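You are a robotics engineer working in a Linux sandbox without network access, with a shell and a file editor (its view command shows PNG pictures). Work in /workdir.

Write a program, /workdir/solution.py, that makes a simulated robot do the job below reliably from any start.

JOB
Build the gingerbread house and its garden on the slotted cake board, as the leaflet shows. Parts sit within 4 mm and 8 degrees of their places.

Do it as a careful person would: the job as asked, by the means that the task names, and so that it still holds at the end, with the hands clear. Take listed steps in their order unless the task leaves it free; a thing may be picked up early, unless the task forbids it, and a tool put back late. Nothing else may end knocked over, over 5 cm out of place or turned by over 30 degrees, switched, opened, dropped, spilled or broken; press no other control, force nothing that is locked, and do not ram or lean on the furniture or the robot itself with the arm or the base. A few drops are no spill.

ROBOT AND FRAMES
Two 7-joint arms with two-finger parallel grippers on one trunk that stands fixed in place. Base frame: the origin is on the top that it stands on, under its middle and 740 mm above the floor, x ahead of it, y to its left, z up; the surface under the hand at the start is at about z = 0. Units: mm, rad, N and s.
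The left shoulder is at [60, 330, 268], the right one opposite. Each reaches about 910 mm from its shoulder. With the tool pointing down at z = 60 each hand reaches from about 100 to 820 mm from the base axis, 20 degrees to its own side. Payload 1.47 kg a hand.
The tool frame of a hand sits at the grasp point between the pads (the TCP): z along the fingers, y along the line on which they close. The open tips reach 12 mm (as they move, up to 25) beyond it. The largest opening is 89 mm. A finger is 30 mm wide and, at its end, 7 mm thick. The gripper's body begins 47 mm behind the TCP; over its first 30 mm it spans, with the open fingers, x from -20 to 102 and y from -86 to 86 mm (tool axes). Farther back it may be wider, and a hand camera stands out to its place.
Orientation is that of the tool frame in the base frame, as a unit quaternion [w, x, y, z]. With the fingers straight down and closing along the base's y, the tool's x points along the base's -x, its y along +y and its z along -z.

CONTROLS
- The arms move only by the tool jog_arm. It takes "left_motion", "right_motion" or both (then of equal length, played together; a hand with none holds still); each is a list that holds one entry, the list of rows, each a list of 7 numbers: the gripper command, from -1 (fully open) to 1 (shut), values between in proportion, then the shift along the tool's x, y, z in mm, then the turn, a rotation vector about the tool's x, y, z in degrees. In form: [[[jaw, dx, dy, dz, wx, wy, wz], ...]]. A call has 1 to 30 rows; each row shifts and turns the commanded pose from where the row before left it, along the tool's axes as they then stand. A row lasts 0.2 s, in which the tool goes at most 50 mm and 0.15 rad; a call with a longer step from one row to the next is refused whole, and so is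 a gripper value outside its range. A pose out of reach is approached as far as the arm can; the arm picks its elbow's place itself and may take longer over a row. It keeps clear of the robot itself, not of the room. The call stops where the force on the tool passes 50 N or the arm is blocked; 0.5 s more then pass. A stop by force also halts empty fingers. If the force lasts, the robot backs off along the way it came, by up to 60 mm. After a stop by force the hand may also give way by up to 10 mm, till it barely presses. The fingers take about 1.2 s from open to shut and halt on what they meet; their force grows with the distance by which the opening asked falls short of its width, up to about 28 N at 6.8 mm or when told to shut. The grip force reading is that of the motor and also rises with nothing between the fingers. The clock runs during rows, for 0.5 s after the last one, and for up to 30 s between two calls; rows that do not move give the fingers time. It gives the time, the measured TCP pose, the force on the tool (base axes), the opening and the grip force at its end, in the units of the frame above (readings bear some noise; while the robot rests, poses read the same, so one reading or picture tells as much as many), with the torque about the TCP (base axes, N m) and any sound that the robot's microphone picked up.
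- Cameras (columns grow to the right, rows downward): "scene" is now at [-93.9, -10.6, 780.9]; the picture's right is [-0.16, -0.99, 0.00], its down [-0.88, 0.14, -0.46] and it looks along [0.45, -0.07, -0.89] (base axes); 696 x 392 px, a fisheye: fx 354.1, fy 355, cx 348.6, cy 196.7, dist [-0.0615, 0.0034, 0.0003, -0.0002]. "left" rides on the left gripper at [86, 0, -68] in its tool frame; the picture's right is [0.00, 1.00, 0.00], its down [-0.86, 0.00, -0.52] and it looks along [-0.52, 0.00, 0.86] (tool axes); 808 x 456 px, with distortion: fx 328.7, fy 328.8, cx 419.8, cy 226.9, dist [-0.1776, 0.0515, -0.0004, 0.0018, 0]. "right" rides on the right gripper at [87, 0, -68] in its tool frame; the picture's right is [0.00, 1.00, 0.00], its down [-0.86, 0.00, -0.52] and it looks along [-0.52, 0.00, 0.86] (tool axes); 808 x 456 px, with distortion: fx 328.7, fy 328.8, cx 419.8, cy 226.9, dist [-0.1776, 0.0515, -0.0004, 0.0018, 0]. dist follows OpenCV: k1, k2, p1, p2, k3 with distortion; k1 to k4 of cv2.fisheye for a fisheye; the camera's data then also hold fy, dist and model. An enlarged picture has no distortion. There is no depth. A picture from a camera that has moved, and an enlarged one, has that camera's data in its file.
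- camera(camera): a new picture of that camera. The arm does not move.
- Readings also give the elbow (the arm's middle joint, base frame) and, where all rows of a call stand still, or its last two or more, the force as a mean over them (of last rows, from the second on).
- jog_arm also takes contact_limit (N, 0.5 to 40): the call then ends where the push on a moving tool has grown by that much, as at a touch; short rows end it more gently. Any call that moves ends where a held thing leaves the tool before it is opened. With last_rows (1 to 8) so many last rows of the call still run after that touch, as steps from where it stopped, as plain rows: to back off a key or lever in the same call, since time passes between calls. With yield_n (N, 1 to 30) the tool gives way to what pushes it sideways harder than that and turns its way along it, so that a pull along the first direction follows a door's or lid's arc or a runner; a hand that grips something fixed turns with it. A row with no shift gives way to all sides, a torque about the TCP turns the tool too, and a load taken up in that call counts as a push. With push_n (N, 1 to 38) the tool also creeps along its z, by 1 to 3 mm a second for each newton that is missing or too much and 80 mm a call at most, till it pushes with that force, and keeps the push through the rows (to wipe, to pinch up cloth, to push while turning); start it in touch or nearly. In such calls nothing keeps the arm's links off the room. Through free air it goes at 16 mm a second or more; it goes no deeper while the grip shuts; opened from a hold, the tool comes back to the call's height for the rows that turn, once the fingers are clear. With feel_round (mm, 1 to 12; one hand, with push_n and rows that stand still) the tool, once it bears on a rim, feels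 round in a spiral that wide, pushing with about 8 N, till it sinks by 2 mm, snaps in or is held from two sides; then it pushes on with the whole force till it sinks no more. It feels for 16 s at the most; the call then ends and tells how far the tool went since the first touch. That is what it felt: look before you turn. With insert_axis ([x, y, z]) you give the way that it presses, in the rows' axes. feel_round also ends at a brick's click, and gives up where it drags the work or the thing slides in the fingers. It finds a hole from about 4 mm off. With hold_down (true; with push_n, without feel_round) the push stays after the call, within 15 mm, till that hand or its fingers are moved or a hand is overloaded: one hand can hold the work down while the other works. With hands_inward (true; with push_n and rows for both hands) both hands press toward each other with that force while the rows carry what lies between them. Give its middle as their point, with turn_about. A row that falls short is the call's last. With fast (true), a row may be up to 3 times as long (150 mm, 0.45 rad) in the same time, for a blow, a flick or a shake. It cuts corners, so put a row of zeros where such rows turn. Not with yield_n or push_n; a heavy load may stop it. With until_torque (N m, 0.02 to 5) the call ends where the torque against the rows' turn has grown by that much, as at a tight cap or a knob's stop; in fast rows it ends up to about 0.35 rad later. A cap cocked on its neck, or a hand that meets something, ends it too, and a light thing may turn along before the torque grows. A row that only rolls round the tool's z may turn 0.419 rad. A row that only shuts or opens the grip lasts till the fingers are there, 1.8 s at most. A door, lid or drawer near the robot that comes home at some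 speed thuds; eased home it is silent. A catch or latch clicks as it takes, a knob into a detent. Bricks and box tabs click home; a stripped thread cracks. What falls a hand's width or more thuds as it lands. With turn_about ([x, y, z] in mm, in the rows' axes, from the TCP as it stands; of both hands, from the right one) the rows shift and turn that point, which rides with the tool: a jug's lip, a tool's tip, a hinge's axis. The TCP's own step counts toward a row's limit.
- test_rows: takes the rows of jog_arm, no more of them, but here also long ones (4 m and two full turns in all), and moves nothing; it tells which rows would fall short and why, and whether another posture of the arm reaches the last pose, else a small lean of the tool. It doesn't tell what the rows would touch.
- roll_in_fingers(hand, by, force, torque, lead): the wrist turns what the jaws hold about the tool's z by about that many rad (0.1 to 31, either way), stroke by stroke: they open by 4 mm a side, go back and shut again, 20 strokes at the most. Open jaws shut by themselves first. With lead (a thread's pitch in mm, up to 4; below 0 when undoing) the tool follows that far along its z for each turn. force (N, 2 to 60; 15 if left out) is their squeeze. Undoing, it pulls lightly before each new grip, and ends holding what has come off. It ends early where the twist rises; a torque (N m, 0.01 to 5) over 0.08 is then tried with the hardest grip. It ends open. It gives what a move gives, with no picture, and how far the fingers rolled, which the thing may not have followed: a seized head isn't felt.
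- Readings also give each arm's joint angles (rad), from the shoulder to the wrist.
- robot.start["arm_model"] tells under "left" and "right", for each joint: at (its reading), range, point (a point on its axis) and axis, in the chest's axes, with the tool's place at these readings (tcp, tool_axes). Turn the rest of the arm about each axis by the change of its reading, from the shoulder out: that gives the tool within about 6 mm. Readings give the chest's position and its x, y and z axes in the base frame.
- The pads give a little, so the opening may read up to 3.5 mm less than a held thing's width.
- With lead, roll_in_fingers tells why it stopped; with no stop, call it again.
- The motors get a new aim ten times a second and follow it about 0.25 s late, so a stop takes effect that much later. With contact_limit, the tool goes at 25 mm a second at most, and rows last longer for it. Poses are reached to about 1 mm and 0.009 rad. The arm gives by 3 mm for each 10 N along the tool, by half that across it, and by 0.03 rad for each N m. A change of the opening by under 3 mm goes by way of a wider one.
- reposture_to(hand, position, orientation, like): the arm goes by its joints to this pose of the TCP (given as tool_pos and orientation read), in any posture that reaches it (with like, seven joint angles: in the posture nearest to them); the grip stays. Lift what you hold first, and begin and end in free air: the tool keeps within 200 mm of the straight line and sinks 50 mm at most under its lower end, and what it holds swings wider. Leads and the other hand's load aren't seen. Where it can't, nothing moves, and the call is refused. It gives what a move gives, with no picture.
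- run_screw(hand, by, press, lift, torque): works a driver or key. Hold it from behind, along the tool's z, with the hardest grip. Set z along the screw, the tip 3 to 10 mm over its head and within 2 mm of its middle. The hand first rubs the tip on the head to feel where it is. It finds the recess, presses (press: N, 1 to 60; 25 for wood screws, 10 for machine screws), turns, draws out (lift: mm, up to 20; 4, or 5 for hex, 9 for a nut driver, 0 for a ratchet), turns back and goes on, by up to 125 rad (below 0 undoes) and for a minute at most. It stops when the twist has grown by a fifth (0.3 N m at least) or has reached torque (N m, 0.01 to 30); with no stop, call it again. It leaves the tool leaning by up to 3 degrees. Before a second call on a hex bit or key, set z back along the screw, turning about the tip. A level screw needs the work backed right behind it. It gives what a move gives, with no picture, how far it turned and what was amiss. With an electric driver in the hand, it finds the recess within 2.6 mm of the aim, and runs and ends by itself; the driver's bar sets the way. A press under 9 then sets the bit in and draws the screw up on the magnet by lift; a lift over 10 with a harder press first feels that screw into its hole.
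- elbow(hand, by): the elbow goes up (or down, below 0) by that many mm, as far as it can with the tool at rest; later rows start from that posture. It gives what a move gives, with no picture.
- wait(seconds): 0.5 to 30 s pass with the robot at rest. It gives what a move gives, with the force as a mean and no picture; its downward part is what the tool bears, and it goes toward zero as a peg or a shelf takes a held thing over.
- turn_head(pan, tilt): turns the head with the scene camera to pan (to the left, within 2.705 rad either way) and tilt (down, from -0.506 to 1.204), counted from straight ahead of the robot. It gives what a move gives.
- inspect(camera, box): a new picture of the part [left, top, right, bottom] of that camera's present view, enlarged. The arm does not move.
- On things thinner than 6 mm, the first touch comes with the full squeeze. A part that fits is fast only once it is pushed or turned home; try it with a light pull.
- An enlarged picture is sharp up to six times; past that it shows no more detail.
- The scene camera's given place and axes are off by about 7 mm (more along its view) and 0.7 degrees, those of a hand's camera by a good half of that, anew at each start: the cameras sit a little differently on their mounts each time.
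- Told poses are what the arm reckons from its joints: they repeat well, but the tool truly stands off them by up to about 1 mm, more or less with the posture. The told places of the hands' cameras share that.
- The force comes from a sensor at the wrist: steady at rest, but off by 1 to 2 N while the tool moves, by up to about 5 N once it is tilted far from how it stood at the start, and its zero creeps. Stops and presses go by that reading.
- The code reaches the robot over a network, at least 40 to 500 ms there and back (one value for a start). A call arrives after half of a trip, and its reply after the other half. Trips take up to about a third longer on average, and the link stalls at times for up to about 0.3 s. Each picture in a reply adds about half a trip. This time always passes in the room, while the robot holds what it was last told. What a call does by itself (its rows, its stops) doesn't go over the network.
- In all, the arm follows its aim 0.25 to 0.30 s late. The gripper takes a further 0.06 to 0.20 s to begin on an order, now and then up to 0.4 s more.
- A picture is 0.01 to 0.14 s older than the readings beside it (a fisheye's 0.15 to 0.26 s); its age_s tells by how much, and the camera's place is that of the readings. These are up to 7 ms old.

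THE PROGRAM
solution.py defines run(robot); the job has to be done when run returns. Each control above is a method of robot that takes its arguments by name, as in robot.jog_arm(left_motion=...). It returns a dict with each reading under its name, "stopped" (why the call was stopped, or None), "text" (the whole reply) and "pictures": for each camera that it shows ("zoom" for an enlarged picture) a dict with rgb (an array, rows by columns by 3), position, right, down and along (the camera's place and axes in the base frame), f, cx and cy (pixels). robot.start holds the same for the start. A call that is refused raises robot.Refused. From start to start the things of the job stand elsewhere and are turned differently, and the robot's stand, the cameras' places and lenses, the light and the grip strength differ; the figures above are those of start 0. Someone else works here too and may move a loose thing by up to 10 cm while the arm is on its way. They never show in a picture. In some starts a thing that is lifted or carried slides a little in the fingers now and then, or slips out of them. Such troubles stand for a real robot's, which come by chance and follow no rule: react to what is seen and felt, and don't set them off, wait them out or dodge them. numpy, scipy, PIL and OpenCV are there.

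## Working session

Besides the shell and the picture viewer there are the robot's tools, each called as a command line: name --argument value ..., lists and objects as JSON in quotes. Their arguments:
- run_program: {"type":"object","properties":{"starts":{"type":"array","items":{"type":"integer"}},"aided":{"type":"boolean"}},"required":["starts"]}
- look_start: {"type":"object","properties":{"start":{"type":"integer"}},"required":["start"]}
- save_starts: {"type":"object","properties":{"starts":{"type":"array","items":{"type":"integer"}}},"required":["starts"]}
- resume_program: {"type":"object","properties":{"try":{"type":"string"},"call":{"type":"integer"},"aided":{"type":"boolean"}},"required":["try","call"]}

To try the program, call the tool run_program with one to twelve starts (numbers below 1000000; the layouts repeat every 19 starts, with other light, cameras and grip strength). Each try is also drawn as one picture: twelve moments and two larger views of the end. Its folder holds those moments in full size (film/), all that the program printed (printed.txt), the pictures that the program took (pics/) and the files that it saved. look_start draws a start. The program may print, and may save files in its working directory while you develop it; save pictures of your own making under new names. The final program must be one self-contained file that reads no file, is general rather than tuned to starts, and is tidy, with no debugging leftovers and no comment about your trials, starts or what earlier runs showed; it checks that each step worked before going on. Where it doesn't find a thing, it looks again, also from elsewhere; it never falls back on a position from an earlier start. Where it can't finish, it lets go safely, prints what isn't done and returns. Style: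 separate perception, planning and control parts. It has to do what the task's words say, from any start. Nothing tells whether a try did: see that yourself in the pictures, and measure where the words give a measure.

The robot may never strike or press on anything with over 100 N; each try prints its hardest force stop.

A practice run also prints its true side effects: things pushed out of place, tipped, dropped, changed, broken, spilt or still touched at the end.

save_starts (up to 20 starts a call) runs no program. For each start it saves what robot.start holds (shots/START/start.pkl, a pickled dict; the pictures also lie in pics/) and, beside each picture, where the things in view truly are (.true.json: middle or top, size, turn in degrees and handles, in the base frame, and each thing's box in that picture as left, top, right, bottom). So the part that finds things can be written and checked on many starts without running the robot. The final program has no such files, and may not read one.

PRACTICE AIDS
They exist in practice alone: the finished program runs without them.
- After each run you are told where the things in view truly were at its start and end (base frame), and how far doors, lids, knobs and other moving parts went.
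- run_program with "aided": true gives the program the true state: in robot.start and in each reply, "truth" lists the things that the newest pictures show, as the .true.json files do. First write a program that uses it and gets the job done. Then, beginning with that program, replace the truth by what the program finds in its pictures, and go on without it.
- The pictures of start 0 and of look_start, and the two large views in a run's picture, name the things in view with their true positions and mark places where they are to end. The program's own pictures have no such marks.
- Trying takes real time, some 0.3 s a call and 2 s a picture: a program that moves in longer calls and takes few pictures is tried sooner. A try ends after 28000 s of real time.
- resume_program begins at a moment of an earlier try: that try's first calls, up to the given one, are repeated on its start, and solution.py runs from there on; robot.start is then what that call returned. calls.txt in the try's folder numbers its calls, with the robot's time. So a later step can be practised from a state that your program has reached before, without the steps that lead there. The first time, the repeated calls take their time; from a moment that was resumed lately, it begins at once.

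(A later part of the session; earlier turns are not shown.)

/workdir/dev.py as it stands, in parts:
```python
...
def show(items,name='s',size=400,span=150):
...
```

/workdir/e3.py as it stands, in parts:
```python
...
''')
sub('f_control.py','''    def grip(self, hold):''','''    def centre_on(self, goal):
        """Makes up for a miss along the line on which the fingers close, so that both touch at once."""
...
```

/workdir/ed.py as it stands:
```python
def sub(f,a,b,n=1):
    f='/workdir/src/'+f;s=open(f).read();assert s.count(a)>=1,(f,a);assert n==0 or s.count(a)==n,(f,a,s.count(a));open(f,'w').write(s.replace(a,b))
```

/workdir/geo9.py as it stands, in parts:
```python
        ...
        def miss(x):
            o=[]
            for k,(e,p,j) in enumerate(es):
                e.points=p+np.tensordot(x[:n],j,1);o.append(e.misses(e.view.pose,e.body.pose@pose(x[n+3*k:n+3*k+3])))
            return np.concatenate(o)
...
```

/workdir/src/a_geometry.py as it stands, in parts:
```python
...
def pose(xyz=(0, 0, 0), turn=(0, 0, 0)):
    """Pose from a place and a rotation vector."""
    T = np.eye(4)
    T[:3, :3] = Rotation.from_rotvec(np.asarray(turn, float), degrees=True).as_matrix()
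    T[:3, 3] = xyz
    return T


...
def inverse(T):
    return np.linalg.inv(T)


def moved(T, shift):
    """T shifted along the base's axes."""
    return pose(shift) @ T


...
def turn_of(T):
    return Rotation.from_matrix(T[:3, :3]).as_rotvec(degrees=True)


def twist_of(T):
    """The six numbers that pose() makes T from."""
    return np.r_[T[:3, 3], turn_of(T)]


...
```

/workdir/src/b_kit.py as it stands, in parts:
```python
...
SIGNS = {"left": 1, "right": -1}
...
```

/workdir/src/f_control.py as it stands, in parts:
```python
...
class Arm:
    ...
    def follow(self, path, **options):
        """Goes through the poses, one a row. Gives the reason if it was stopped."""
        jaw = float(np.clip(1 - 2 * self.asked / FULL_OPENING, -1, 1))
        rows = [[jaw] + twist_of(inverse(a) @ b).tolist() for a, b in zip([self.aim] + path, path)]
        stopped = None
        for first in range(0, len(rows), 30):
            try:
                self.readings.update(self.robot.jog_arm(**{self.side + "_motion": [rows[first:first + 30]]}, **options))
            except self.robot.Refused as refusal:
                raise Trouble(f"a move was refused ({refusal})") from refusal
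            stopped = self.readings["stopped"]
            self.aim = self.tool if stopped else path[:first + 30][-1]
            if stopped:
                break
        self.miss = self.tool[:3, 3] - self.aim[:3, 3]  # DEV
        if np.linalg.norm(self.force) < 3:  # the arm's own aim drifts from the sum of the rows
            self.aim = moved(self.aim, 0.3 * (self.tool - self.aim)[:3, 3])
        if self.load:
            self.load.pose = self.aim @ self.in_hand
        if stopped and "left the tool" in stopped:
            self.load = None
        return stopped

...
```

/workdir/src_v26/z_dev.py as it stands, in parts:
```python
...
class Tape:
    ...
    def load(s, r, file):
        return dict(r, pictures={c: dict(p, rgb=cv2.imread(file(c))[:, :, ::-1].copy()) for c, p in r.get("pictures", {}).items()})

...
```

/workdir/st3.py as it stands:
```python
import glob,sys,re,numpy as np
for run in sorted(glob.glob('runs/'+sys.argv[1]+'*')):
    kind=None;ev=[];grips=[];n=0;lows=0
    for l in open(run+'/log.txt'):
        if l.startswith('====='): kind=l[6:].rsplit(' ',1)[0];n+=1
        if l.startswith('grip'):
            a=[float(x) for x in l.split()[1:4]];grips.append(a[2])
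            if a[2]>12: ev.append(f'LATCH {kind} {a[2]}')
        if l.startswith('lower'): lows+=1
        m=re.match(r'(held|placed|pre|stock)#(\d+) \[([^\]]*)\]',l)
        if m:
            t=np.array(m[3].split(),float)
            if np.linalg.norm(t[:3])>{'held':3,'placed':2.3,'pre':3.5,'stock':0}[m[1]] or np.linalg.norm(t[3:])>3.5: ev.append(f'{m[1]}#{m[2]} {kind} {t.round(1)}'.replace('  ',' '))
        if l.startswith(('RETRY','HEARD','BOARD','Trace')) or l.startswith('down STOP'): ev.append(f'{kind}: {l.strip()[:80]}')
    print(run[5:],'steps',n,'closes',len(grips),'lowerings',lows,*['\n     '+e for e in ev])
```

```bash
cd /workdir && cp -r src src_v41 && python3 st3.py 041 && python3 t20.py 041 placed
```

```text
041_start228 steps 19 closes 55 lowerings 19 
     purple gumdrop: RETRY it is not where it was
041_start229 steps 19 closes 56 lowerings 19 
     held#39 roof panel [-0.6 -2.7 -1.5 -0.8 0.1 -3.2] 
     held#79 red gumdrop [-1.7 -0.2 1.2 -0.  3.6 0. ] 
     held#94 purple gumdrop [-1.2 0.  1.  0.  4.1 -0. ]
041_start230 steps 19 closes 63 lowerings 20 
     held#84 green gumdrop [-1.5 -0.4 0.9 -0.  5.  0. ] 
     held#89 yellow gumdrop [-2. -0.2 0.6 -0.  5.1 0. ] 
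     placed#95 purple gumdrop [ 2.3 -0.5  2.3 -1.9 -15.8  0. ] 
     purple gumdrop: RETRY it does not sit in its place 
     held#100 purple gumdrop [-2.8 0.4 1.8 0.1 8.4 -0. ]
041_start232 steps 19 closes 46 lowerings 19 
     LATCH side wall 17.3
041_start233 steps 19 closes 60 lowerings 19 
     held#19 side wall [-1.8 0.2 -6. -0.  2.3 -0.4]
041_start234 steps 19 closes 62 lowerings 19 
     held#78 red gumdrop [ 2.2 -0.9 -0.4 -0.1 -8.1 -0. ]
041_start235 steps 19 closes 58 lowerings 19 
     held#24 heart [-2.6 1.  0.8 0.3 3.7 -0.1] 
     green gumdrop: RETRY it is not where it was
041_start236 steps 19 closes 63 lowerings 19 
     placed#40 roof panel [-2.4 -0.2 0.4 -0.1 0.1 -0.5]
041_start237 steps 19 closes 61 lowerings 19 
     held#89 yellow gumdrop [-1.2 -0.2 1.2 -0.  3.6 0. ] 
     held#94 purple gumdrop [-1.4 -0.2 0.6 -0.1 3.9 0. ]
041_start250 steps 19 closes 81 lowerings 22 
     roof panel: RETRY it did not come along 
     stock#34 roof panel [ -1.7 -1. -11.2 -2.4 -0.5  0.6] 
     held#42 roof panel [-0.3 0.2 -5.1 -1.5 -0. -0.9] 
     placed#84 red gumdrop [ 2.7 -1.3  2.5 -7.4 -16.5 -0. ] 
     red gumdrop: RETRY it does not sit in its place 
     held#88 red gumdrop [-2.4 -0.1 -0.3 0.1 7.3 -0. ]
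```

View /workdir/v/s.png

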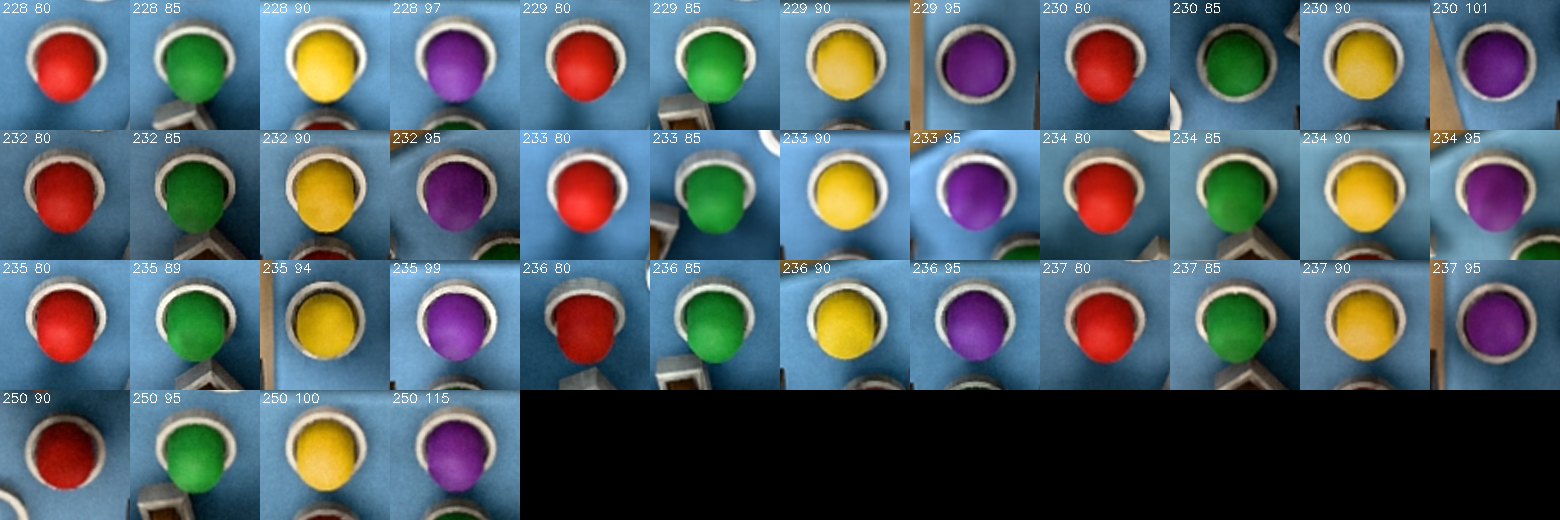

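```bash
cd /workdir && awk -v pat="purple" '/^=====/{on=($0~pat)} on' runs/041_start230/log.txt | grep -v "^aside\|guess\|^settle\|^travel\|other" | cut -c1-190 | head -32; awk -v pat="red gum" '/^=====/{on=($0~pat)} on' runs/041_start250/log.txt | grep -v "^aside\|guess\|^settle\|^travel\|other" | cut -c1-190 | head -32; python3 -c "
from dev import *
show([('041_start230',93),('041_start230',94),('041_start250',82),('041_start250',83)],size=330,span=70)"
```

```text
===== purple gumdrop 746.50
plan left grip [-0.    0.   29.59  0.   -0.    0.  ] open 35.50 cost 6.10
pre#91 [-1.43 -0.92  0.01  0.    0.   -0.  ] agree [(0.92, 46)] 
down None [ 0.85  0.5  -0.05] [-0.2  0.3  0.1]
pre#92 [-0.06  0.02 -0.03 -0.    0.    0.  ] agree [(0.81, 46)] 
grip 16.55 17.20 1.10 1.20 [-0.4  0.3  0.3]
grip 16.42 17.20 2.30 2.30 [-0.3  0.4  0.4]
fits 0.72 drift [ 0.29  0.38 -0.72  0.01  0.04  0.  ] w 17.20 2.00
held#93 [ 0.27  0.07 -1.01  0.02  0.48  0.  ] agree [(0.64, 19), (0.8, 14), (0.33, 0)] 
lower None [-1.31 -0.48 -0.03] [ 1.6 -0.2  1.7] w 17.20
fits 0.70 drift [ 0.    0.33 -0.39  0.02  0.01 -0.  ] w 17.20 2.40
held#94 [-2.44 -0.28  0.27 -0.01  2.89 -0.  ] agree [(0.76, 11), (0.69, 7), (0.33, 0)] 
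fits 0.71 drift [ 0.25  0.47 -0.57  0.02  0.06  0.01] w 26.80 0.00
  standing 0.82 [(0.78, 34), (0.87, 24), (0.68, 34)]
placed#95 [  2.29  -0.5    2.33  -1.9  -15.83   0.  ] agree [(0.04, 48), (0.23, 24), (0.07, 40)] 
RETRY it does not sit in its place
gumdrop purple gumdrop [619.  21.] 1.10 2.00
  standing 0.68 [(0.86, 23), (0.58, 37), (0.54, 33)]
sized purple gumdrop [619.07  20.    23.34] [ 0.31 -0.02  0.95] [236, 237, 238]
plan left grip [ 8.41  0.   31.18  0.   20.    0.  ] open 27.50 cost 18.71
pre#97 [ 0.11 -0.79  0.04  0.    0.    0.  ] agree [(0.66, 35)] 
down None [-0.39  0.    0.04] [-0.5  0.   0.3]
pre#98 [-0.07  0.19  0.04  0.    0.    0.  ] agree [(0.86, 36)] 
grip 16.55 17.20 0.50 0.50 [-0.3 -0.6  0.4]
grip 16.42 17.20 1.20 0.70 [ 0.  -1.9  1.2]
grip 16.29 16.70 1.60 1.40 [ 0.  -1.5  0.7]
grip 16.16 16.70 2.50 2.00 [-0.4 -1.1  0.6]
fits 0.69 drift [-0.17 -0.58 -0.59  0.01  0.    0.02] w 16.70 1.80
held#99 [ 0.11 -0.07 -0.01 -0.08 -0.68  0.  ] agree [(0.81, 15), (0.43, 1), (0.85, 20)] 
lower None [ 0.38  0.31 -0.  ] [-1.2 -0.5  0.5] w 16.70
fits 0.66 drift [-0.26 -0.58 -0.49  0.06 -0.    0.02] w 16.70 2.30
held#100 [-2.84  0.45  1.83  0.11  8.43 -0.02] agree [(0.85, 20), (0.29, 1), (0.85, 21)] 
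===== red gumdrop 715.50
plan left grip [-2.14  0.   30.28  0.   -5.    0.  ] open 35.50 cost 8.12
pre#80 [-0.94  0.25 -0.01  0.    0.    0.  ] agree [(0.92, 46)] 
down None [ 1.75  0.29 -0.53] [ 0.  -0.1  0.1]
pre#81 [ 0.08 -0.51 -0.02 -0.    0.   -0.  ] agree [(0.92, 46)] 
grip 16.55 17.10 0.60 1.00 [0.1 0.3 0. ]
grip 16.42 17.10 1.60 1.40 [0.  0.4 0.2]
grip 16.29 16.70 2.70 1.90 [0.3 0.6 0.5]
fits 0.77 drift [-0.35 -0.3  -0.49 -0.    0.06  0.06] w 16.70 1.90
held#82 [ 0.37  0.23 -0.98  0.01  0.1   0.  ] agree [(0.62, 18), (0.71, 8), (0.33, 0)] 
lower STOPPED [-2.7   0.47  0.88] [0.9 0.4 1. ] w 17.10
fits 0.80 drift [-0.19  0.06 -0.36 -0.05  0.07  0.04] w 17.10 2.60
held#83 [ 0.46 -0.18  0.65 -0.05 -1.28 -0.  ] agree [(0.79, 18), (0.33, 0), (0.33, 0)] 
fits 0.72 drift [-0.44 -0.01 -0.71 -0.04  0.04  0.04] w 27.00 0.10
  standing 0.77 [(0.82, 34), (0.33, 0), (0.65, 34)]
placed#84 [  2.74  -1.34   2.46  -7.45 -16.5   -0.  ] agree [(0.91, 39), (0.33, 0), (0.91, 41)] 
RETRY it does not sit in its place
gumdrop red gumdrop [610. -33.] 1.04 2.00
  standing 0.57 [(0.33, 0), (0.5, 32), (0.6, 36)]
sized red gumdrop [611.98 -31.43  23.37] [ 0.33 -0.01  0.94] [213, 214, 215]
plan left grip [ 4.41  0.   31.18  0.   20.    0.  ] open 35.50 cost 16.58
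pre#86 [-0.23 -0.04  0.01 -0.    0.   -0.  ] agree [(0.89, 32)] 
down None [-0.01 -0.37  0.3 ] [ 0.   0.  -0.6]
pre#87 [ 0.24 -0.26  0.04 -0.    0.   -0.  ] agree [(0.88, 34)] 
grip 16.55 17.10 0.70 0.90 [ 0.   0.3 -0.3]
grip 16.42 17.10 1.70 1.30 [ 0.   0.  -0.4]
grip 16.29 17.10 2.50 2.00 [ 0.4  0.1 -0.1]
fits 0.78 drift [ 0.24  0.62 -0.25 -0.01  0.01 -0.02] w 17.10 2.00
held#88 [-2.4  -0.13 -0.34  0.11  7.28 -0.02] agree [(0.74, 21), (0.71, 8), (0.64, 8)] 
lower None [-0.25 -0.38  0.72] [-0.3 -0.2  1.3] w 16.70
fits 0.76 drift [ 0.23  0.37 -0.47 -0.01  0.   -0.01] w 16.70 2.40
held#89 [-0.45 -0.54  0.26 -0.04  2.43 -0.01] agree [(0.84, 19), (0.33, 0), (0.69, 7)] 
```

View /workdir/v/s.png

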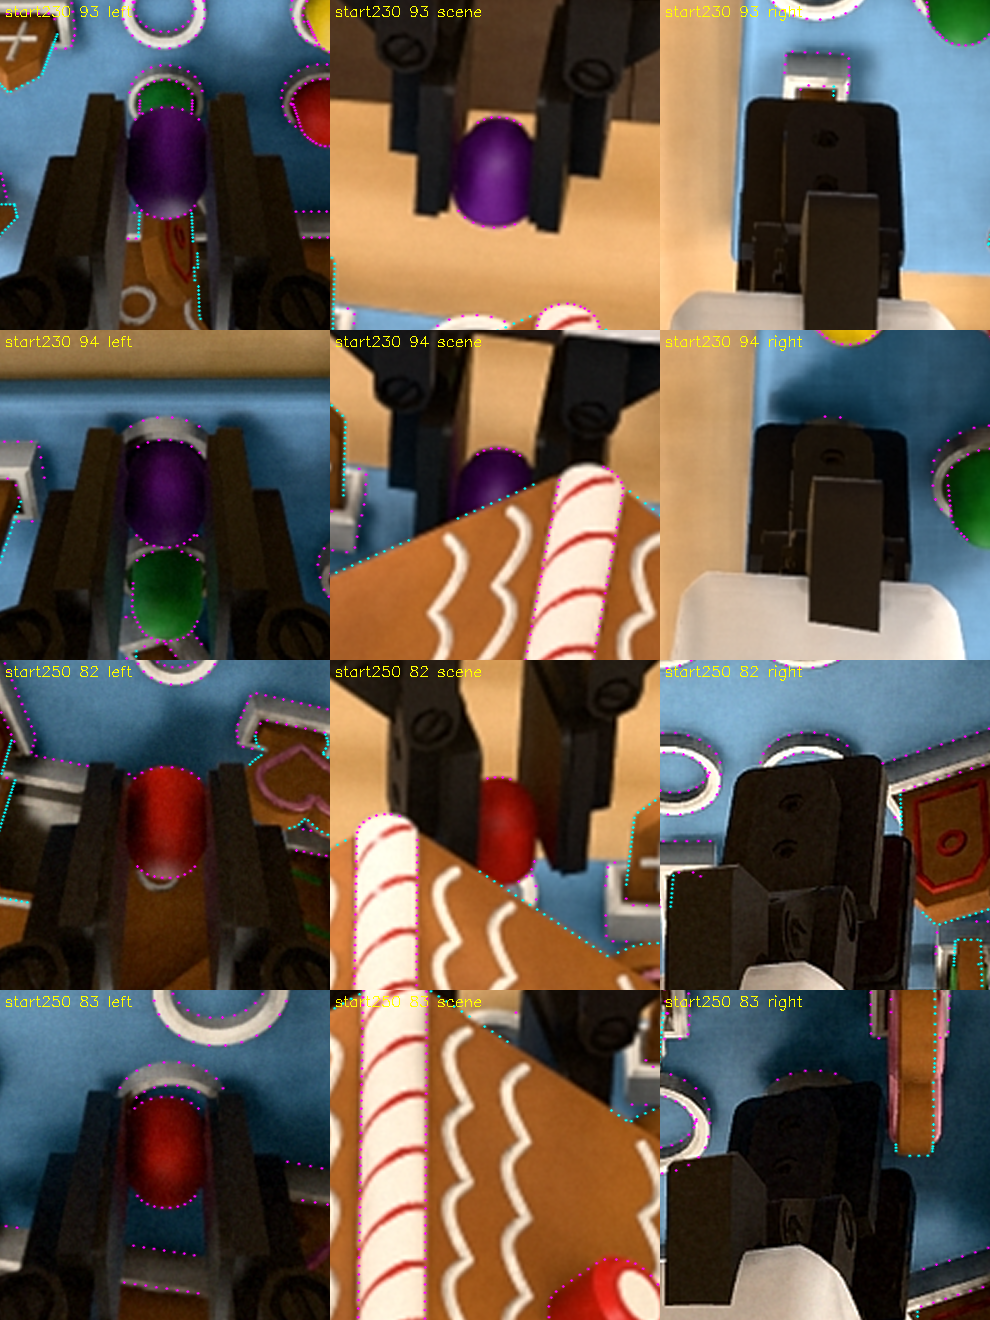

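```bash
cd /workdir && python3 - <<'EOF'
import glob,re,numpy as np,collections
np.set_printoptions(precision=2,suppress=True,linewidth=200)
D=collections.defaultdict(list)
for run in sorted(glob.glob('runs/041*'))+sorted(glob.glob('runs/033*')):
    last=None
    for l in open(run+'/log.txt'):
        if l.startswith('====='): kind=l[6:].rsplit(' ',1)[0];kind='gumdrop' if 'gum' in kind else kind
        if l.startswith('travel'): m=re.findall(r'\[([^\]]*)\]',l);last=np.array(m[1].split(),float)
        if l.startswith('lower'):
            m=re.findall(r'\[([^\]]*)\]',l);D[run[5:8],kind].append(np.r_[np.array(m[0].split(),float),last,'STOP' in l])
for k,v in sorted(D.items(),key=lambda x:x[0][::-1]):
    v=np.array(v);print(k,len(v),'mean',v[:,:3].mean(0),'sd',v[:,:3].std(0),'max',np.abs(v[:,:2]).max(0),'travel sd',v[:,3:6].std(0),'corr',[round(np.corrcoef(v[:,i],v[:,3+i])[0,1],2) for i in range(2)],'stops',v[:,6].sum())
import pickle
d=pickle.load(open('runs/041_start250/tape.pkl','rb'));print(d['snaps'][82]['calls'])
EOF
```

```text
('033', 'door') 10 mean [ 0.3  -0.07  0.17] sd [0.27 0.27 0.39] max [0.65 0.48] travel sd [0.57 0.4  0.4 ] corr [np.float64(0.44), np.float64(0.09)] stops 0.0
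('041', 'door') 10 mean [ 0.09 -0.01  0.56] sd [0.47 0.22 1.77] max [0.96 0.4 ] travel sd [0.94 0.52 0.63] corr [np.float64(0.35), np.float64(0.49)] stops 1.0
('033', 'door gable') 10 mean [-0.06 -0.07  0.18] sd [0.25 0.2  0.33] max [0.65 0.46] travel sd [0.48 0.34 0.54] corr [np.float64(-0.02), np.float64(-0.11)] stops 0.0
('041', 'door gable') 10 mean [-0.31  0.16 -0.05] sd [0.57 0.36 0.25] max [1.33 0.71] travel sd [1.02 0.6  0.86] corr [np.float64(0.93), np.float64(-0.25)] stops 0.0
('033', 'fence') 22 mean [0.25 0.19 0.99] sd [0.52 0.32 2.18] max [1.53 0.78] travel sd [0.86 0.56 0.75] corr [np.float64(0.52), np.float64(0.17)] stops 5.0
('041', 'fence') 20 mean [-0.14  0.01  0.22] sd [0.46 0.27 0.72] max [0.99 0.52] travel sd [1.13 0.4  0.54] corr [np.float64(0.85), np.float64(0.43)] stops 1.0
('033', 'gumdrop') 37 mean [-0.18 -0.07  0.32] sd [0.61 0.29 0.91] max [1.63 0.75] travel sd [0.84 0.47 1.49] corr [np.float64(0.67), np.float64(0.11)] stops 6.0
('041', 'gumdrop') 44 mean [-0.04  0.03 -0.  ] sd [0.78 0.36 0.65] max [2.7 0.8] travel sd [1.24 0.5  0.7 ] corr [np.float64(0.78), np.float64(0.41)] stops 2.0
('033', 'heart') 10 mean [ 0.38 -0.02  0.84] sd [0.7  0.26 1.97] max [1.94 0.46] travel sd [0.81 0.46 0.85] corr [np.float64(0.75), np.float64(0.07)] stops 1.0
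('041', 'heart') 10 mean [-0.1   0.05  0.17] sd [0.51 0.46 0.7 ] max [0.89 0.82] travel sd [1.23 0.47 0.63] corr [np.float64(0.97), np.float64(-0.02)] stops 1.0
('033', 'peppermint stick') 10 mean [ 0.38 -0.08  0.39] sd [0.95 0.28 0.2 ] max [1.86 0.62] travel sd [0.96 0.39 0.57] corr [np.float64(0.94), np.float64(0.51)] stops 0.0
('041', 'peppermint stick') 10 mean [-0.49  0.14  0.06] sd [0.41 0.38 0.41] max [1.32 0.8 ] travel sd [0.82 0.38 0.49] corr [np.float64(0.53), np.float64(0.6)] stops 0.0
('033', 'roof panel') 21 mean [ 0.06 -0.02  0.31] sd [0.5  0.38 1.26] max [1.02 0.81] travel sd [0.59 0.32 0.57] corr [np.float64(0.31), np.float64(-0.2)] stops 2.0
('041', 'roof panel') 20 mean [-0.4   0.05  0.02] sd [0.65 0.3  0.66] max [1.49 0.69] travel sd [0.95 0.58 0.63] corr [np.float64(0.86), np.float64(0.41)] stops 2.0
('033', 'side wall') 21 mean [-0.09 -0.05 -0.16] sd [0.49 0.36 0.51] max [1.02 0.74] travel sd [0.54 0.44 0.65] corr [np.float64(-0.06), np.float64(0.06)] stops 0.0
('041', 'side wall') 20 mean [ 0.06 -0.12  0.32] sd [0.88 0.41 1.95] max [2.59 1.26] travel sd [1.34 0.59 0.92] corr [np.float64(0.78), np.float64(-0.08)] stops 1.0
('033', 'tree foot') 21 mean [ 0.16 -0.08  0.8 ] sd [0.6  0.31 2.13] max [2.09 0.83] travel sd [0.97 0.44 0.85] corr [np.float64(0.83), np.float64(0.42)] stops 3.0
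('041', 'tree foot') 20 mean [-0.31 -0.12  0.03] sd [0.52 0.26 0.41] max [1.3  0.64] travel sd [0.68 0.38 0.58] corr [np.float64(0.72), np.float64(0.23)] stops 0.0
('033', 'tree top') 22 mean [0.51 0.34 1.04] sd [0.62 0.36 3.62] max [1.7  1.17] travel sd [0.89 0.49 0.71] corr [np.float64(0.72), np.float64(0.28)] stops 1.0
('041', 'tree top') 20 mean [-0.26  0.04  0.3 ] sd [0.89 0.49 0.38] max [2.11 1.26] travel sd [0.94 0.69 0.52] corr [np.float64(0.79), np.float64(0.38)] stops 0.0
('033', 'window gable') 10 mean [-0.23  0.02 -0.14] sd [0.43 0.32 0.23] max [0.85 0.6 ] travel sd [0.57 0.33 0.42] corr [np.float64(0.53), np.float64(-0.1)] stops 0.0
('041', 'window gable') 10 mean [-0.32  0.13 -0.12] sd [0.66 0.33 0.28] max [1.26 0.67] travel sd [0.84 0.39 0.64] corr [np.float64(0.87), np.float64(0.15)] stops 0.0
558
```

```bash
cd /workdir && cat > t26.py <<'EOF'
from dev import *
import sys
def tool(r,s):
    w,x,y,z=r[s+'_orientation'];return pose(r[s+'_tool_pos'],Rotation.from_quat([x,y,z,w]).as_rotvec(degrees=True))
def series(run,s):
    T=pickle.load(open(run+'/tape.pkl','rb'))['tape'];aim=tool(T[0][2],s);out=[];seg=0
    for i,(n,kw,r) in enumerate(T):
        if n=='reposture_to' and kw['hand']==s: aim=tool(r,s);seg+=1
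        if n=='jog_arm' and s+'_motion' in kw:
            rows=kw[s+'_motion'][0];a0=aim
            for row in rows: aim=aim@pose(row[1:4],row[4:7])
            t=tool(r,s)
            if r.get('stopped'): aim=t;seg+=1
            out.append((i,seg,len(rows),np.linalg.norm((aim-a0)[:3,3]),*aim[:3,3],*(t-aim)[:3,3],*turn_of(t@inverse(aim)),np.linalg.norm(r[s+'_contact_force']),'contact_limit' in kw))
    return np.array(out)
if __name__=='__main__':
    o=series('runs/'+sys.argv[1],sys.argv[2]);np.set_printoptions(precision=1,threshold=100000)
    print(o[(o[:,0]>=int(sys.argv[3]))&(o[:,0]<int(sys.argv[4]))&(o[:,3]>0.01)])
EOF
python3 t26.py 041_start250 left 380 640
```

```text
[[ 380.     1.     5.   192.1  440.3  254.9  141.     1.2    0.3    0.4   -0.2   -0.2   -0.3    0.4    0. ]
 [ 382.     1.     1.    27.   440.2  254.3  113.9    1.5    0.3    0.8   -0.2    0.1   -0.4    0.9    0. ]
 [ 383.     1.     7.    30.9  440.   254.2   83.     1.2    1.2    1.    -0.2    0.1   -0.4    0.7    1. ]
 [ 385.     1.     1.     0.6  439.5  254.3   83.     0.9    1.     1.2   -0.2    0.1   -0.4    0.6    0. ]
 [ 388.     1.     3.    12.   439.4  254.3   95.     0.6    1.1    1.1   -0.2    0.1   -0.4    0.7    0. ]
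 [ 389.     1.    19.   390.7  533.5 -115.6  178.9   -1.1   -0.1    0.9    0.3    0.2   -0.4    0.5    0. ]
 [ 393.     1.    30.    67.1  534.4 -115.5  111.8   -0.9    0.5    1.     0.1   -0.1   -0.3    0.6    1. ]
 [ 394.     1.     2.     9.   534.4 -115.5  102.8   -1.2    0.8    1.1    0.    -0.1   -0.4    0.6    1. ]
 [ 399.     1.     4.    57.8  534.  -115.3  160.6   -1.     0.4    0.5    0.    -0.1   -0.4    0.6    0. ]
 [ 403.     1.    15.   479.5  441.2  354.7  140.4    1.6    1.8    0.8    0.2   -0.    -0.     0.5    0. ]
 [ 406.     1.     1.    27.   440.9  354.   113.5    1.9    1.1    1.     0.    -0.    -0.5    0.4    0. ]
 [ 407.     1.     7.    30.9  440.   354.    82.6    1.7    1.2    1.4    0.1   -0.1   -0.5    0.6    1. ]
 [ 409.     1.     1.     1.   439.   354.    82.6    1.6    1.3    1.3    0.1   -0.1   -0.5    0.4    0. ]
 [ 436.     1.     3.    12.   439.1  354.    94.6    1.8    1.3    2.     0.    -0.    -0.4    0.5    0. ]
 [ 437.     1.    15.   295.5  566.2  100.6  178.     0.5   -0.4    1.3    0.3    0.3   -0.4    0.5    0. ]
 [ 441.     1.    30.    66.7  566.6  100.5  111.3   -0.1    0.5    2.     0.1    0.2   -0.1    0.6    1. ]
 [ 442.     1.     2.     9.   566.6  100.5  102.3    0.2    0.5    1.9    0.1    0.    -0.1    0.6    1. ]
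 [ 447.     1.     4.    57.8  566.4  100.4  160.1   -0.     0.6    1.5    0.1    0.2   -0.1    0.6    0. ]
 [ 452.     1.    13.   173.1  529.7  258.8  100.5    1.6    0.7    1.5   -0.     0.3   -0.2    0.3    0. ]
 [ 454.     1.     1.    27.   530.3  258.4   73.5    1.4    1.     2.2   -0.    -0.    -0.5    0.3    0. ]
 [ 455.     1.     6.    28.   530.1  258.3   45.6    1.5    0.7    2.     0.     0.1   -0.4    0.7    1. ]
 [ 457.     1.     1.     0.7  529.4  258.3   45.6    2.2    0.9    2.1   -0.1   -0.    -0.4    0.4    0. ]
 [ 458.     1.     1.     0.7  528.8  258.3   45.6    1.4    1.     1.7   -0.1   -0.    -0.4    0.7    0. ]
 [ 459.     1.     1.     0.5  529.2  258.3   45.6    1.2    1.     1.7   -0.1   -0.    -0.4    0.5    0. ]
 [ 483.     1.     3.    12.   529.2  258.3   57.6    1.7    1.     1.6   -0.1   -0.    -0.4    0.6    0. ]
 [ 484.     1.    16.   369.5  644.6  -91.3   89.2   -0.8    0.8    1.6    0.2    0.2   -0.4    0.2    0. ]
 [ 488.     1.    16.    34.5  645.   -91.9   54.7   -0.3    1.4    2.7   -0.    -0.4   -0.4    2.3    1. ]
 [ 493.     1.     4.    54.8  644.8  -92.1  109.5   -1.1    0.7    2.5   -0.1    0.2   -0.5    0.3    0. ]
 [ 497.     1.    24.   464.7  530.8  358.3   98.3    1.4    1.1    2.5    0.2   -0.    -0.5    0.8    0. ]
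 [ 500.     1.     1.    27.2  530.4  358.3   71.1    1.6    1.7    2.2    0.     0.    -0.6    0.4    0. ]
 [ 501.     1.     6.    27.8  529.8  358.    43.3    1.3    1.5    2.5    0.1   -0.1   -0.6    0.3    1. ]
 [ 503.     1.     1.     0.7  529.2  358.    43.3    1.     1.1    3.1    0.1   -0.1   -0.6    0.3    0. ]
 [ 524.     1.     3.    12.   529.3  358.    55.3    0.8    1.2    3.2    0.    -0.1   -0.3    0.4    0. ]
 [ 525.     1.    26.   294.4  642.6   88.    86.    -0.3    0.4    2.5   -0.2   -0.    -0.3    0.5    0. ]
 [ 529.     1.    16.    34.4  642.7   87.3   51.6    0.1    0.9    2.2    0.2   -0.1   -0.3    0.4    1. ]
 [ 534.     1.     4.    54.8  642.6   87.1  106.4    0.2    0.6    2.4    0.2   -0.3   -0.3    0.4    0. ]
 [ 539.     1.    30.   432.1  724.2  510.4   77.9    3.4   -0.2    2.9    0.1    0.1   -0.3    0.4    0. ]
 [ 541.     1.     1.    27.2  722.6  511.4   50.7    3.     0.2    4.6    0.2   -0.    -0.5    0.5    0. ]
 [ 542.     1.     5.    23.6  722.1  511.5   27.1    3.5    0.7    2.7    0.2   -0.    -0.5    0.1    1. ]
 [ 544.     1.     1.     1.3  721.4  510.3   27.1    3.2    0.8    3.     0.2   -0.    -0.5    0.3    0. ]
 [ 553.     1.     3.    12.   721.4  510.3   39.1    2.6    0.6    3.2    0.2   -0.    -0.5    0.3    0. ]
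 [ 554.     1.    21.   556.4  610.4  -31.8   96.2   -1.6    1.5    2.9    0.3    0.1   -0.2    0.5    0. ]
 [ 558.     2.    18.    51.3  611.3  -30.5   45.     0.     0.     0.     0.    -0.    -0.     1.4    1. ]
 [ 563.     2.     3.    50.   611.8  -30.5   95.    -0.8   -0.     0.2   -0.1   -0.     0.     0.4    0. ]
 [ 567.     2.     9.   337.8  598.9  213.8  328.     0.1    0.9   -0.5   -0.2    0.1   -0.     0.4    0. ]
 [ 575.     2.     9.   343.2  631.8  -33.3   92.     0.    -0.7    0.5   -0.3   -0.1   -0.4    0.5    0. ]
 [ 577.     2.     1.    27.2  622.9  -32.8   66.3   -0.8    0.3   -0.4   -0.3    0.    -0.4    0.7    0. ]
 [ 578.     2.     5.    22.8  615.5  -32.7   44.8   -0.3   -0.3    0.2   -0.3   -0.1   -0.4    0.6    1. ]
 [ 580.     2.     1.     0.5  615.4  -32.2   44.8   -0.5   -0.6   -0.1   -0.3   -0.1   -0.4    0.2    0. ]
 [ 589.     2.     4.    12.   619.4  -32.3   56.2    0.2    0.3   -0.3   -0.4   -0.1    0.1    0.8    0. ]
 [ 590.     2.    23.    44.8  615.4  -28.4  100.7   -0.4   -0.4   -0.2   -0.     0.1   -0.2    0.6    0. ]
 [ 594.     2.    20.    54.8  614.8  -29.6   45.9   -0.6   -0.4    0.6   -0.3    0.1   -0.1    1.3    1. ]
 [ 599.     2.     4.    50.   615.4  -28.9   95.8   -0.6   -0.3    0.1   -0.3    0.1   -0.1    0.3    0. ]
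 [ 603.     2.     6.   150.5  722.6   75.6   80.7   -0.    -0.4   -0.8   -0.1    0.2    0.1    0.5    0. ]
 [ 606.     2.     1.    26.7  722.5   75.1   54.    -0.6   -0.5   -1.1   -0.1    0.2    0.2    0.9    0. ]
 [ 607.     2.     5.    22.7  722.5   75.2   31.3    0.2   -0.7   -0.3   -0.1    0.1    0.1    0.9    1. ]
 [ 609.     2.     1.     0.4  722.3   75.6   31.3    0.3   -1.    -0.5   -0.1    0.1    0.1    0.8    0. ]
 [ 610.     2.     1.     0.3  722.1   75.9   31.3    0.5   -1.3   -0.5   -0.1    0.1    0.1    0.5    0. ]
 [ 611.     2.     1.     0.3  722.    76.2   31.3   -0.4   -0.5    0.    -0.1    0.1    0.1    0.7    0. ]
 [ 620.     2.     4.    12.   722.    76.2   43.3   -0.7   -0.9   -0.6   -0.2   -0.    -0.1    0.3    0. ]
 [ 621.     2.    24.   132.3  615.7   22.4  100.8   -1.2   -0.3   -1.    -0.1    0.1   -0.2    0.8    0. ]
 [ 625.     2.    18.    55.4  616.6   22.5   45.4    0.1   -0.8    0.3   -0.2    0.2   -0.2    1.5    1. ]
 [ 630.     2.     3.    50.   616.7   22.5   95.4    0.2   -0.9   -0.2   -0.1   -0.4   -0.3    0.2    0. ]
 [ 635.     2.    17.   277.6  584.4  298.    84.8    0.8    0.3   -0.8   -0.2    0.    -0.1    0.8    0. ]
 [ 637.     2.     1.    26.8  583.4  297.9   58.     0.3    0.1   -0.8   -0.2    0.    -0.1    0.3    0. ]
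 [ 638.     2.     5.    22.9  583.4  297.8   35.1    0.7   -0.6   -1.5   -0.2    0.    -0.1    0.3    1. ]]
```

```bash
cd /workdir && cat > t27.py <<'EOF'
from t26 import *
runs=sorted(glob.glob('runs/041*'))+sorted(glob.glob('runs/033*'))
DATA=[]
for run in runs:
    T=pickle.load(open(run+'/tape.pkl','rb'))['tape']
    for s in SIGNS:
        ev=[(None,tool(T[0][2],s),True,False,0)]
        for n,kw,r in T:
            if n=='reposture_to' and kw['hand']==s: ev.append((None,tool(r,s),True,False,0))
            if n=='jog_arm' and s+'_motion' in kw:
                M=np.eye(4)
                for row in kw[s+'_motion'][0]: M=M@pose(row[1:4],row[4:7])
                ev.append((M,tool(r,s),bool(r.get('stopped')),'contact_limit' in kw,np.linalg.norm(r[s+'_contact_force'])))
        DATA.append(ev)
def sim(g0,g1,h0,h1,L=300):
    E=[];F=[]
    for ev in DATA:
        for M,t,reset,cl,f in ev:
            if reset: aim=t;continue
            aim=aim@M;d=np.linalg.norm(M[:3,3]);e=(t-aim)[:3,3];w=turn_of(t@inverse(aim))
            if cl and f<1.5: E.append(np.r_[e,w])
            if d>150: F.append(np.r_[e,w])
            if f<3:
                k=min(d/L,1);R=pose(turn=(h0+(h1-h0)*k)*w)
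                aim=aim.copy();aim[:3,:3]=R[:3,:3]@aim[:3,:3];aim[:3,3]+=(g0+(g1-g0)*k)*e
    E,F=np.array(E),np.array(F)
    return np.sqrt((E**2).mean(0)),np.percentile(np.linalg.norm(E[:,:2],axis=1),[95,99.5]),np.sqrt((F**2).mean(0))
for p in [(.3,.3,0,0),(.3,.8,0,0),(.3,.3,.1,.1),(.3,.6,.1,.1),(.3,.6,0,.2),(.3,.6,0,.4),(.3,.6,.05,.2),(.15,.6,0,.2),(.5,.6,0,.2),(.3,.8,0,.2),(.5,.5,.1,.1),(.5,.5,.05,.05),(.7,.7,.1,.1)]: print(p,*sim(*p))
EOF
python3 t27.py
```

```text
(0.3, 0.3, 0, 0) [0.59 0.38 0.51 0.18 0.17 0.22] [1.3  1.85] [0.94 0.64 0.76 0.19 0.18 0.23]
(0.3, 0.8, 0, 0) [0.43 0.41 0.5  0.18 0.17 0.22] [1.06 1.45] [1.02 0.66 0.8  0.19 0.18 0.23]
(0.3, 0.3, 0.1, 0.1) [0.42 0.36 0.48 0.14 0.14 0.15] [0.94 1.19] [0.6  0.59 0.63 0.16 0.15 0.17]
(0.3, 0.6, 0.1, 0.1) [0.4  0.37 0.48 0.14 0.14 0.15] [0.92 1.15] [0.61 0.6  0.64 0.16 0.15 0.17]
(0.3, 0.6, 0, 0.2) [0.4  0.37 0.46 0.14 0.14 0.15] [0.93 1.25] [0.6  0.59 0.63 0.16 0.15 0.17]
(0.3, 0.6, 0, 0.4) [0.4  0.37 0.47 0.13 0.14 0.14] [0.93 1.18] [0.59 0.6  0.65 0.16 0.15 0.17]
(0.3, 0.6, 0.05, 0.2) [0.39 0.37 0.47 0.13 0.14 0.15] [0.93 1.16] [0.58 0.59 0.63 0.16 0.15 0.16]
(0.15, 0.6, 0, 0.2) [0.42 0.39 0.46 0.14 0.14 0.15] [0.98 1.31] [0.59 0.59 0.63 0.16 0.15 0.17]
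(0.5, 0.6, 0, 0.2) [0.39 0.36 0.47 0.14 0.14 0.15] [0.93 1.19] [0.61 0.59 0.64 0.16 0.15 0.17]
(0.3, 0.8, 0, 0.2) [0.41 0.4  0.49 0.14 0.14 0.15] [1.   1.35] [0.61 0.6  0.64 0.16 0.15 0.17]
(0.5, 0.5, 0.1, 0.1) [0.39 0.35 0.48 0.14 0.14 0.15] [0.9  1.12] [0.61 0.6  0.65 0.16 0.15 0.17]
(0.5, 0.5, 0.05, 0.05) [0.39 0.35 0.47 0.14 0.14 0.16] [0.92 1.17] [0.61 0.59 0.64 0.16 0.15 0.17]
(0.7, 0.7, 0.1, 0.1) [0.39 0.37 0.51 0.14 0.14 0.15] [0.95 1.23] [0.63 0.62 0.68 0.16 0.15 0.17]
```

```bash
cd /workdir && python3 - <<'EOF'
from ed import sub
sub('f_control.py','''            self.aim = moved(self.aim, 0.3 * (self.tool - self.aim)[:3, 3])
''','''            miss = twist_of(inverse(self.aim) @ self.tool)
            self.aim = self.aim @ pose(0.5 * miss[:3], 0.1 * miss[3:])
''')
EOF
for r in runs/041*; do echo; echo $r; grep "^grip\|^=====" $r/log.txt | awk '/^=====/{if(l)printf "%s ",l; k=$2;n=0;l=""; next}{n++; l=sprintf("%s:%d@%s(%s>%s)",substr(k,1,3),n,$2,$5,$4)}END{print l}'; done;  awk -v pat="side wall" '/^=====/{on=($0~pat)} on' runs/041_start232/log.txt | grep "^grip\|^down\|^aside\|^pre" | cut -c1-150;  awk -v pat="roof" '/^=====/{on=($0~pat)} on' runs/041_start250/log.txt | grep -v "^aside\|guess\|^settle\|^travel\|other" | cut -c1-150 | head -24
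```

```text
runs/041_start228
win:1@6.80(2.20>2.10) doo:5@6.51(1.90>2.00) sid:5@6.51(2.70>2.50) sid:4@6.58(1.90>2.10) hea:1@6.80(1.70>2.00) doo:4@6.58(2.20>1.90) roo:1@17.20(3.80>3.60) roo:1@17.20(4.50>4.50) pep:2@10.98(2.00>1.70) tre:3@6.65(2.20>1.90) tre:1@6.80(1.80>2.40) tre:1@6.80(1.60>2.40) tre:6@6.43(2.30>2.60) fen:3@6.65(1.60>1.80) fen:4@6.58(1.60>2.40) red:3@16.29(1.80>1.90) gre:3@16.29(1.60>1.80) yel:3@16.29(2.10>2.20) pur:4@16.16(1.80>1.90)

runs/041_start229
win:4@6.58(1.70>2.50) doo:5@6.51(2.40>2.60) sid:6@6.43(2.40>2.10) sid:3@6.65(2.20>2.00) hea:5@6.51(2.40>1.90) doo:6@6.43(2.90>2.70) roo:1@17.20(6.10>7.20) roo:1@17.20(6.80>7.50) pep:1@11.10(2.50>1.70) tre:2@6.73(1.60>2.60) tre:1@6.80(3.20>2.60) tre:1@6.80(2.10>2.10) tre:5@6.51(2.20>2.00) fen:3@6.65(1.60>2.00) fen:1@6.80(1.70>1.60) red:2@16.42(2.10>1.70) gre:3@16.29(2.70>2.20) yel:2@16.42(1.70>2.10) pur:4@16.16(2.10>2.40)

runs/041_start230
win:5@6.51(2.30>2.00) doo:6@6.43(2.30>2.30) sid:3@6.65(1.80>1.70) sid:5@6.51(3.30>3.00) hea:5@6.51(1.90>2.20) doo:4@6.58(1.70>1.90) roo:1@17.20(6.70>6.00) roo:1@17.20(5.90>5.30) pep:1@11.10(2.50>2.00) tre:3@6.65(2.30>2.00) tre:1@6.80(2.50>2.50) tre:1@6.80(1.70>2.20) tre:6@6.43(2.60>2.20) fen:3@6.65(2.50>2.50) fen:1@6.80(2.00>2.90) red:2@16.42(2.10>1.80) gre:5@16.03(1.70>1.70) yel:4@16.16(2.00>2.30) pur:6@16.16(2.00>2.50)

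runs/041_start232
win:1@6.80(2.10>2.20) doo:2@6.73(2.60>3.10) sid:3@6.65(1.80>1.80) sid:1@6.80(16.90>17.30) hea:2@6.73(1.80>1.90) doo:6@6.43(2.40>2.10) roo:1@17.20(5.00>4.10) roo:1@17.20(5.00>5.40) pep:4@10.74(2.20>3.00) tre:2@6.73(1.90>2.60) tre:1@6.80(2.40>3.00) tre:1@6.80(2.10>1.80) tre:7@6.36(2.70>2.70) fen:5@6.51(2.10>2.30) fen:1@6.80(2.30>2.50) red:2@16.42(2.40>2.30) gre:2@16.42(1.90>1.80) yel:2@16.42(2.40>1.70) pur:2@16.42(1.70>2.00)

runs/041_start233
win:4@6.58(2.70>2.90) doo:3@6.65(2.50>1.70) sid:5@6.51(2.00>2.30) sid:5@6.51(2.20>2.90) hea:4@6.58(1.80>1.90) doo:4@6.58(2.00>2.70) roo:1@17.20(5.40>6.10) roo:1@17.20(5.50>5.50) pep:2@10.98(2.20>1.60) tre:2@6.73(1.90>1.80) tre:1@6.80(3.10>2.40) tre:1@6.80(2.30>2.50) tre:6@6.43(2.30>1.80) fen:5@6.51(1.70>2.30) fen:3@6.65(2.10>2.30) red:3@16.29(1.80>2.10) gre:5@16.03(1.80>1.80) yel:3@16.29(2.80>2.70) pur:2@16.42(1.80>1.90)

runs/041_start234
win:4@6.58(2.80>2.30) doo:4@6.58(2.70>2.70) sid:4@6.58(2.40>1.60) sid:7@6.36(3.00>3.00) hea:3@6.65(2.20>2.00) doo:6@6.43(2.70>2.10) roo:1@17.20(5.60>4.90) roo:1@17.20(5.60>5.30) pep:2@10.98(2.10>2.90) tre:1@6.80(1.80>1.90) tre:1@6.80(2.00>2.20) tre:5@6.51(2.00>1.60) tre:5@6.51(2.70>2.50) fen:5@6.51(2.60>2.70) fen:4@6.58(2.20>2.10) red:2@16.42(2.00>1.60) gre:4@16.16(2.40>2.30) yel:2@16.42(2.10>2.50) pur:1@16.55(1.70>2.30)

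runs/041_start235
win:4@6.58(2.40>2.40) doo:4@6.58(3.20>2.00) sid:4@6.58(1.60>2.50) sid:5@6.51(2.20>1.80) hea:1@6.80(2.10>2.90) doo:4@6.58(1.90>2.20) roo:1@17.20(5.50>6.00) roo:1@17.20(5.30>4.90) pep:2@10.98(2.60>2.40) tre:3@6.65(2.90>3.50) tre:1@6.80(2.90>3.00) tre:1@6.80(2.10>1.70) tre:5@6.51(1.80>1.80) fen:4@6.58(2.80>3.30) fen:6@6.43(3.30>3.00) red:2@16.42(2.50>2.30) gre:2@16.42(2.50>2.40) yel:7@15.77(2.10>2.00) pur:1@16.55(1.80>1.80)

runs/041_start236
win:2@6.73(2.10>2.00) doo:2@6.73(2.40>1.90) sid:4@6.58(1.60>1.70) sid:9@6.21(2.00>2.40) hea:4@6.58(2.30>2.00) doo:6@6.43(1.70>1.70) roo:1@17.20(5.10>4.70) roo:1@17.20(5.50>4.90) pep:3@10.86(1.60>2.10) tre:3@6.65(2.20>1.80) tre:1@6.80(2.20>1.80) tre:1@6.80(1.60>2.10) tre:4@6.58(2.10>1.60) fen:5@6.51(1.70>2.40) fen:5@6.51(2.10>1.90) red:2@16.42(1.60>1.90) gre:4@16.16(2.40>2.30) yel:4@16.16(2.40>1.80) pur:2@16.42(1.70>1.60)

runs/041_start237
win:1@6.80(2.20>2.40) doo:4@6.58(2.10>1.90) sid:7@6.36(2.10>1.80) sid:4@6.58(2.20>2.20) hea:4@6.58(2.40>1.80) doo:2@6.73(2.70>2.40) roo:1@17.20(7.40>7.80) roo:1@17.20(8.80>8.40) pep:1@11.10(1.80>1.70) tre:3@6.65(3.10>2.00) tre:1@6.80(3.20>2.40) tre:1@6.80(1.70>1.90) tre:5@6.51(1.90>2.30) fen:6@6.43(1.60>1.90) fen:3@6.65(1.60>1.90) red:2@16.42(2.70>1.60) gre:3@16.29(2.50>2.20) yel:3@16.29(2.00>2.30) pur:9@15.51(1.80>1.60)

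runs/041_start250
win:5@6.51(2.20>2.30) doo:4@6.58(2.50>2.40) sid:5@6.51(2.00>1.90) sid:5@6.51(2.20>2.10) hea:1@6.80(2.40>1.90) doo:3@6.65(2.40>1.70) roo:2@17.20(4.00>4.40) roo:1@17.20(4.50>4.80) pep:2@10.98(2.10>2.00) tre:4@6.58(1.90>1.90) tre:1@6.80(2.40>2.70) tre:1@6.80(1.80>2.00) tre:9@6.21(2.10>2.30) fen:8@6.29(1.80>2.10) fen:7@6.36(2.00>1.60) red:6@16.29(2.00>2.50) gre:3@16.29(1.80>2.20) yel:2@16.42(1.70>2.00) pur:12@16.29(2.20>2.50)
pre#11 [-0.42  0.73 -0.01  0.28 -0.08  0.01] agree [(0.82, 176)] truth-est [ 0.6 -0.4 -0.4] yaw 0.2 tilt 0
down None [ 0.49 -0.35  0.31] [-0.2 -0.3  0. ]
pre#12 [ 0.63  0.29  0.   -0.04 -0.   -0.04] agree [(0.91, 108)] truth-est [ 0.3  0.2 -0.4] yaw 0.2 tilt 0
aside -0.17
grip 6.80 7.60 0.10 0.00 [-0.2 -0.1 -0.1]
grip 6.73 7.20 0.20 0.20 [-0.2 -0.1  0. ]
grip 6.65 6.80 1.80 1.80 [-0.2 -0.2  0. ]
pre#16 [ 0.61  1.01 -0.07  0.3  -0.03 -0.11] agree [(0.91, 185)] truth-est [ 2.4 -0.6 -0.3] yaw 0.3 tilt 0
down None [ 0.87 -0.25 -0.13] [ 0.  -0.2  0.3]
pre#17 [-0.71 -0.18 -0.08 -0.04  0.   -0.06] agree [(0.81, 200)] truth-est [ 2.2  0.1 -0.2] yaw 0.4 tilt 0
aside 0.73
aside -0.38
grip 6.80 6.50 17.30 16.90 [ 1.   0.1 -0.1]
===== roof panel 295.50
plan right grip [ 4.27  0.   34.48  0.   10.    0.  ] open 38 cost 6.42
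pre#31 [ 0.77  0.17 -0.64  0.06  0.14  0.05] agree [(0.95, 185)] truth-est [ 1.3 -0.1  0.8] yaw 0.0 tilt 0
down None [ 0.43 -0.92 -0.24] [0.  0.1 0.2]
pre#32 [ 0.37  0.18 -0.29  0.01  0.01 -0.02] agree [(0.93, 174)] truth-est [1.7 0.1 0.1] yaw 0.0 tilt 0
grip 17.20 19.40 4.80 4.10 [0.4 1.  2.1]
RETRY it did not come along
candidate [ 621.05 -234.2     4.3 ] 0 1.90
candidate [ 627.05 -222.2     4.3 ] 0 1.82
candidate [ 642.05 -234.2     4.3 ] 0 1.80
stock#34 [ -1.67  -0.95 -11.15  -2.45  -0.54   0.65] agree [(0.98, 228), (0.91, 245)] truth-est [ 0.1 -0.3  0.6] yaw 0.4 tilt 0
plan right grip [ 4.27  0.   34.48  0.   10.    0.  ] open 38 cost 6.42
pre#35 [ 0.83  0.43 -0.28  1.64  0.27 -0.05] agree [(0.95, 184)] truth-est [ 1.  -0.2  0.9] yaw 0.5 tilt 0
down None [ 0.35 -0.21  0.02] [0.1 0.  0.3]
pre#36 [ 0.42  0.01 -0.08  0.03  0.06 -0.02] agree [(0.92, 176)] truth-est [ 1.5 -0.2 -0. ] yaw 0.5 tilt 0
grip 17.20 19.40 4.40 4.00 [ 0.7 -1.2  2.3]
fits 0.86 drift [ 0.4  -0.32 -0.1   0.06 -0.07  0.03] w 19.40 4.60
held#37 [-0.88 -0.52 -0.57  1.54 -1.22 -1.05] agree [(0.81, 133), (0.67, 92), (0.44, 72)] truth-est [0.7 0.5 0.9] yaw 0.9 tilt 41
lower None [-0.16  0.2  -0.56] [0.  0.  0.7] w 19.40
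fits 0.81 drift [ 0.5  -0.32  0.05  0.07 -0.04  0.01] w 19.40 4.40
held#38 [ 0.23 -0.24  0.17  1.14  0.31  0.4 ] agree [(0.81, 136), (0.75, 58), (0.41, 33)] truth-est [ 0.1 -0.1  1.2] yaw -0.2 tilt 39
fits 0.86 drift [ 0.34 -0.33 -0.12  0.04 -0.08  0.03] w 29.30 0.00
placed#39 [ 0.78  0.46  0.18  0.4  -0.09 -0.25] agree [(0.96, 107), (0.92, 115), (0.92, 68)] truth-est [ 0.5 -0.6  0.6] yaw 0.5 tilt 40
===== roof panel 353.70
```

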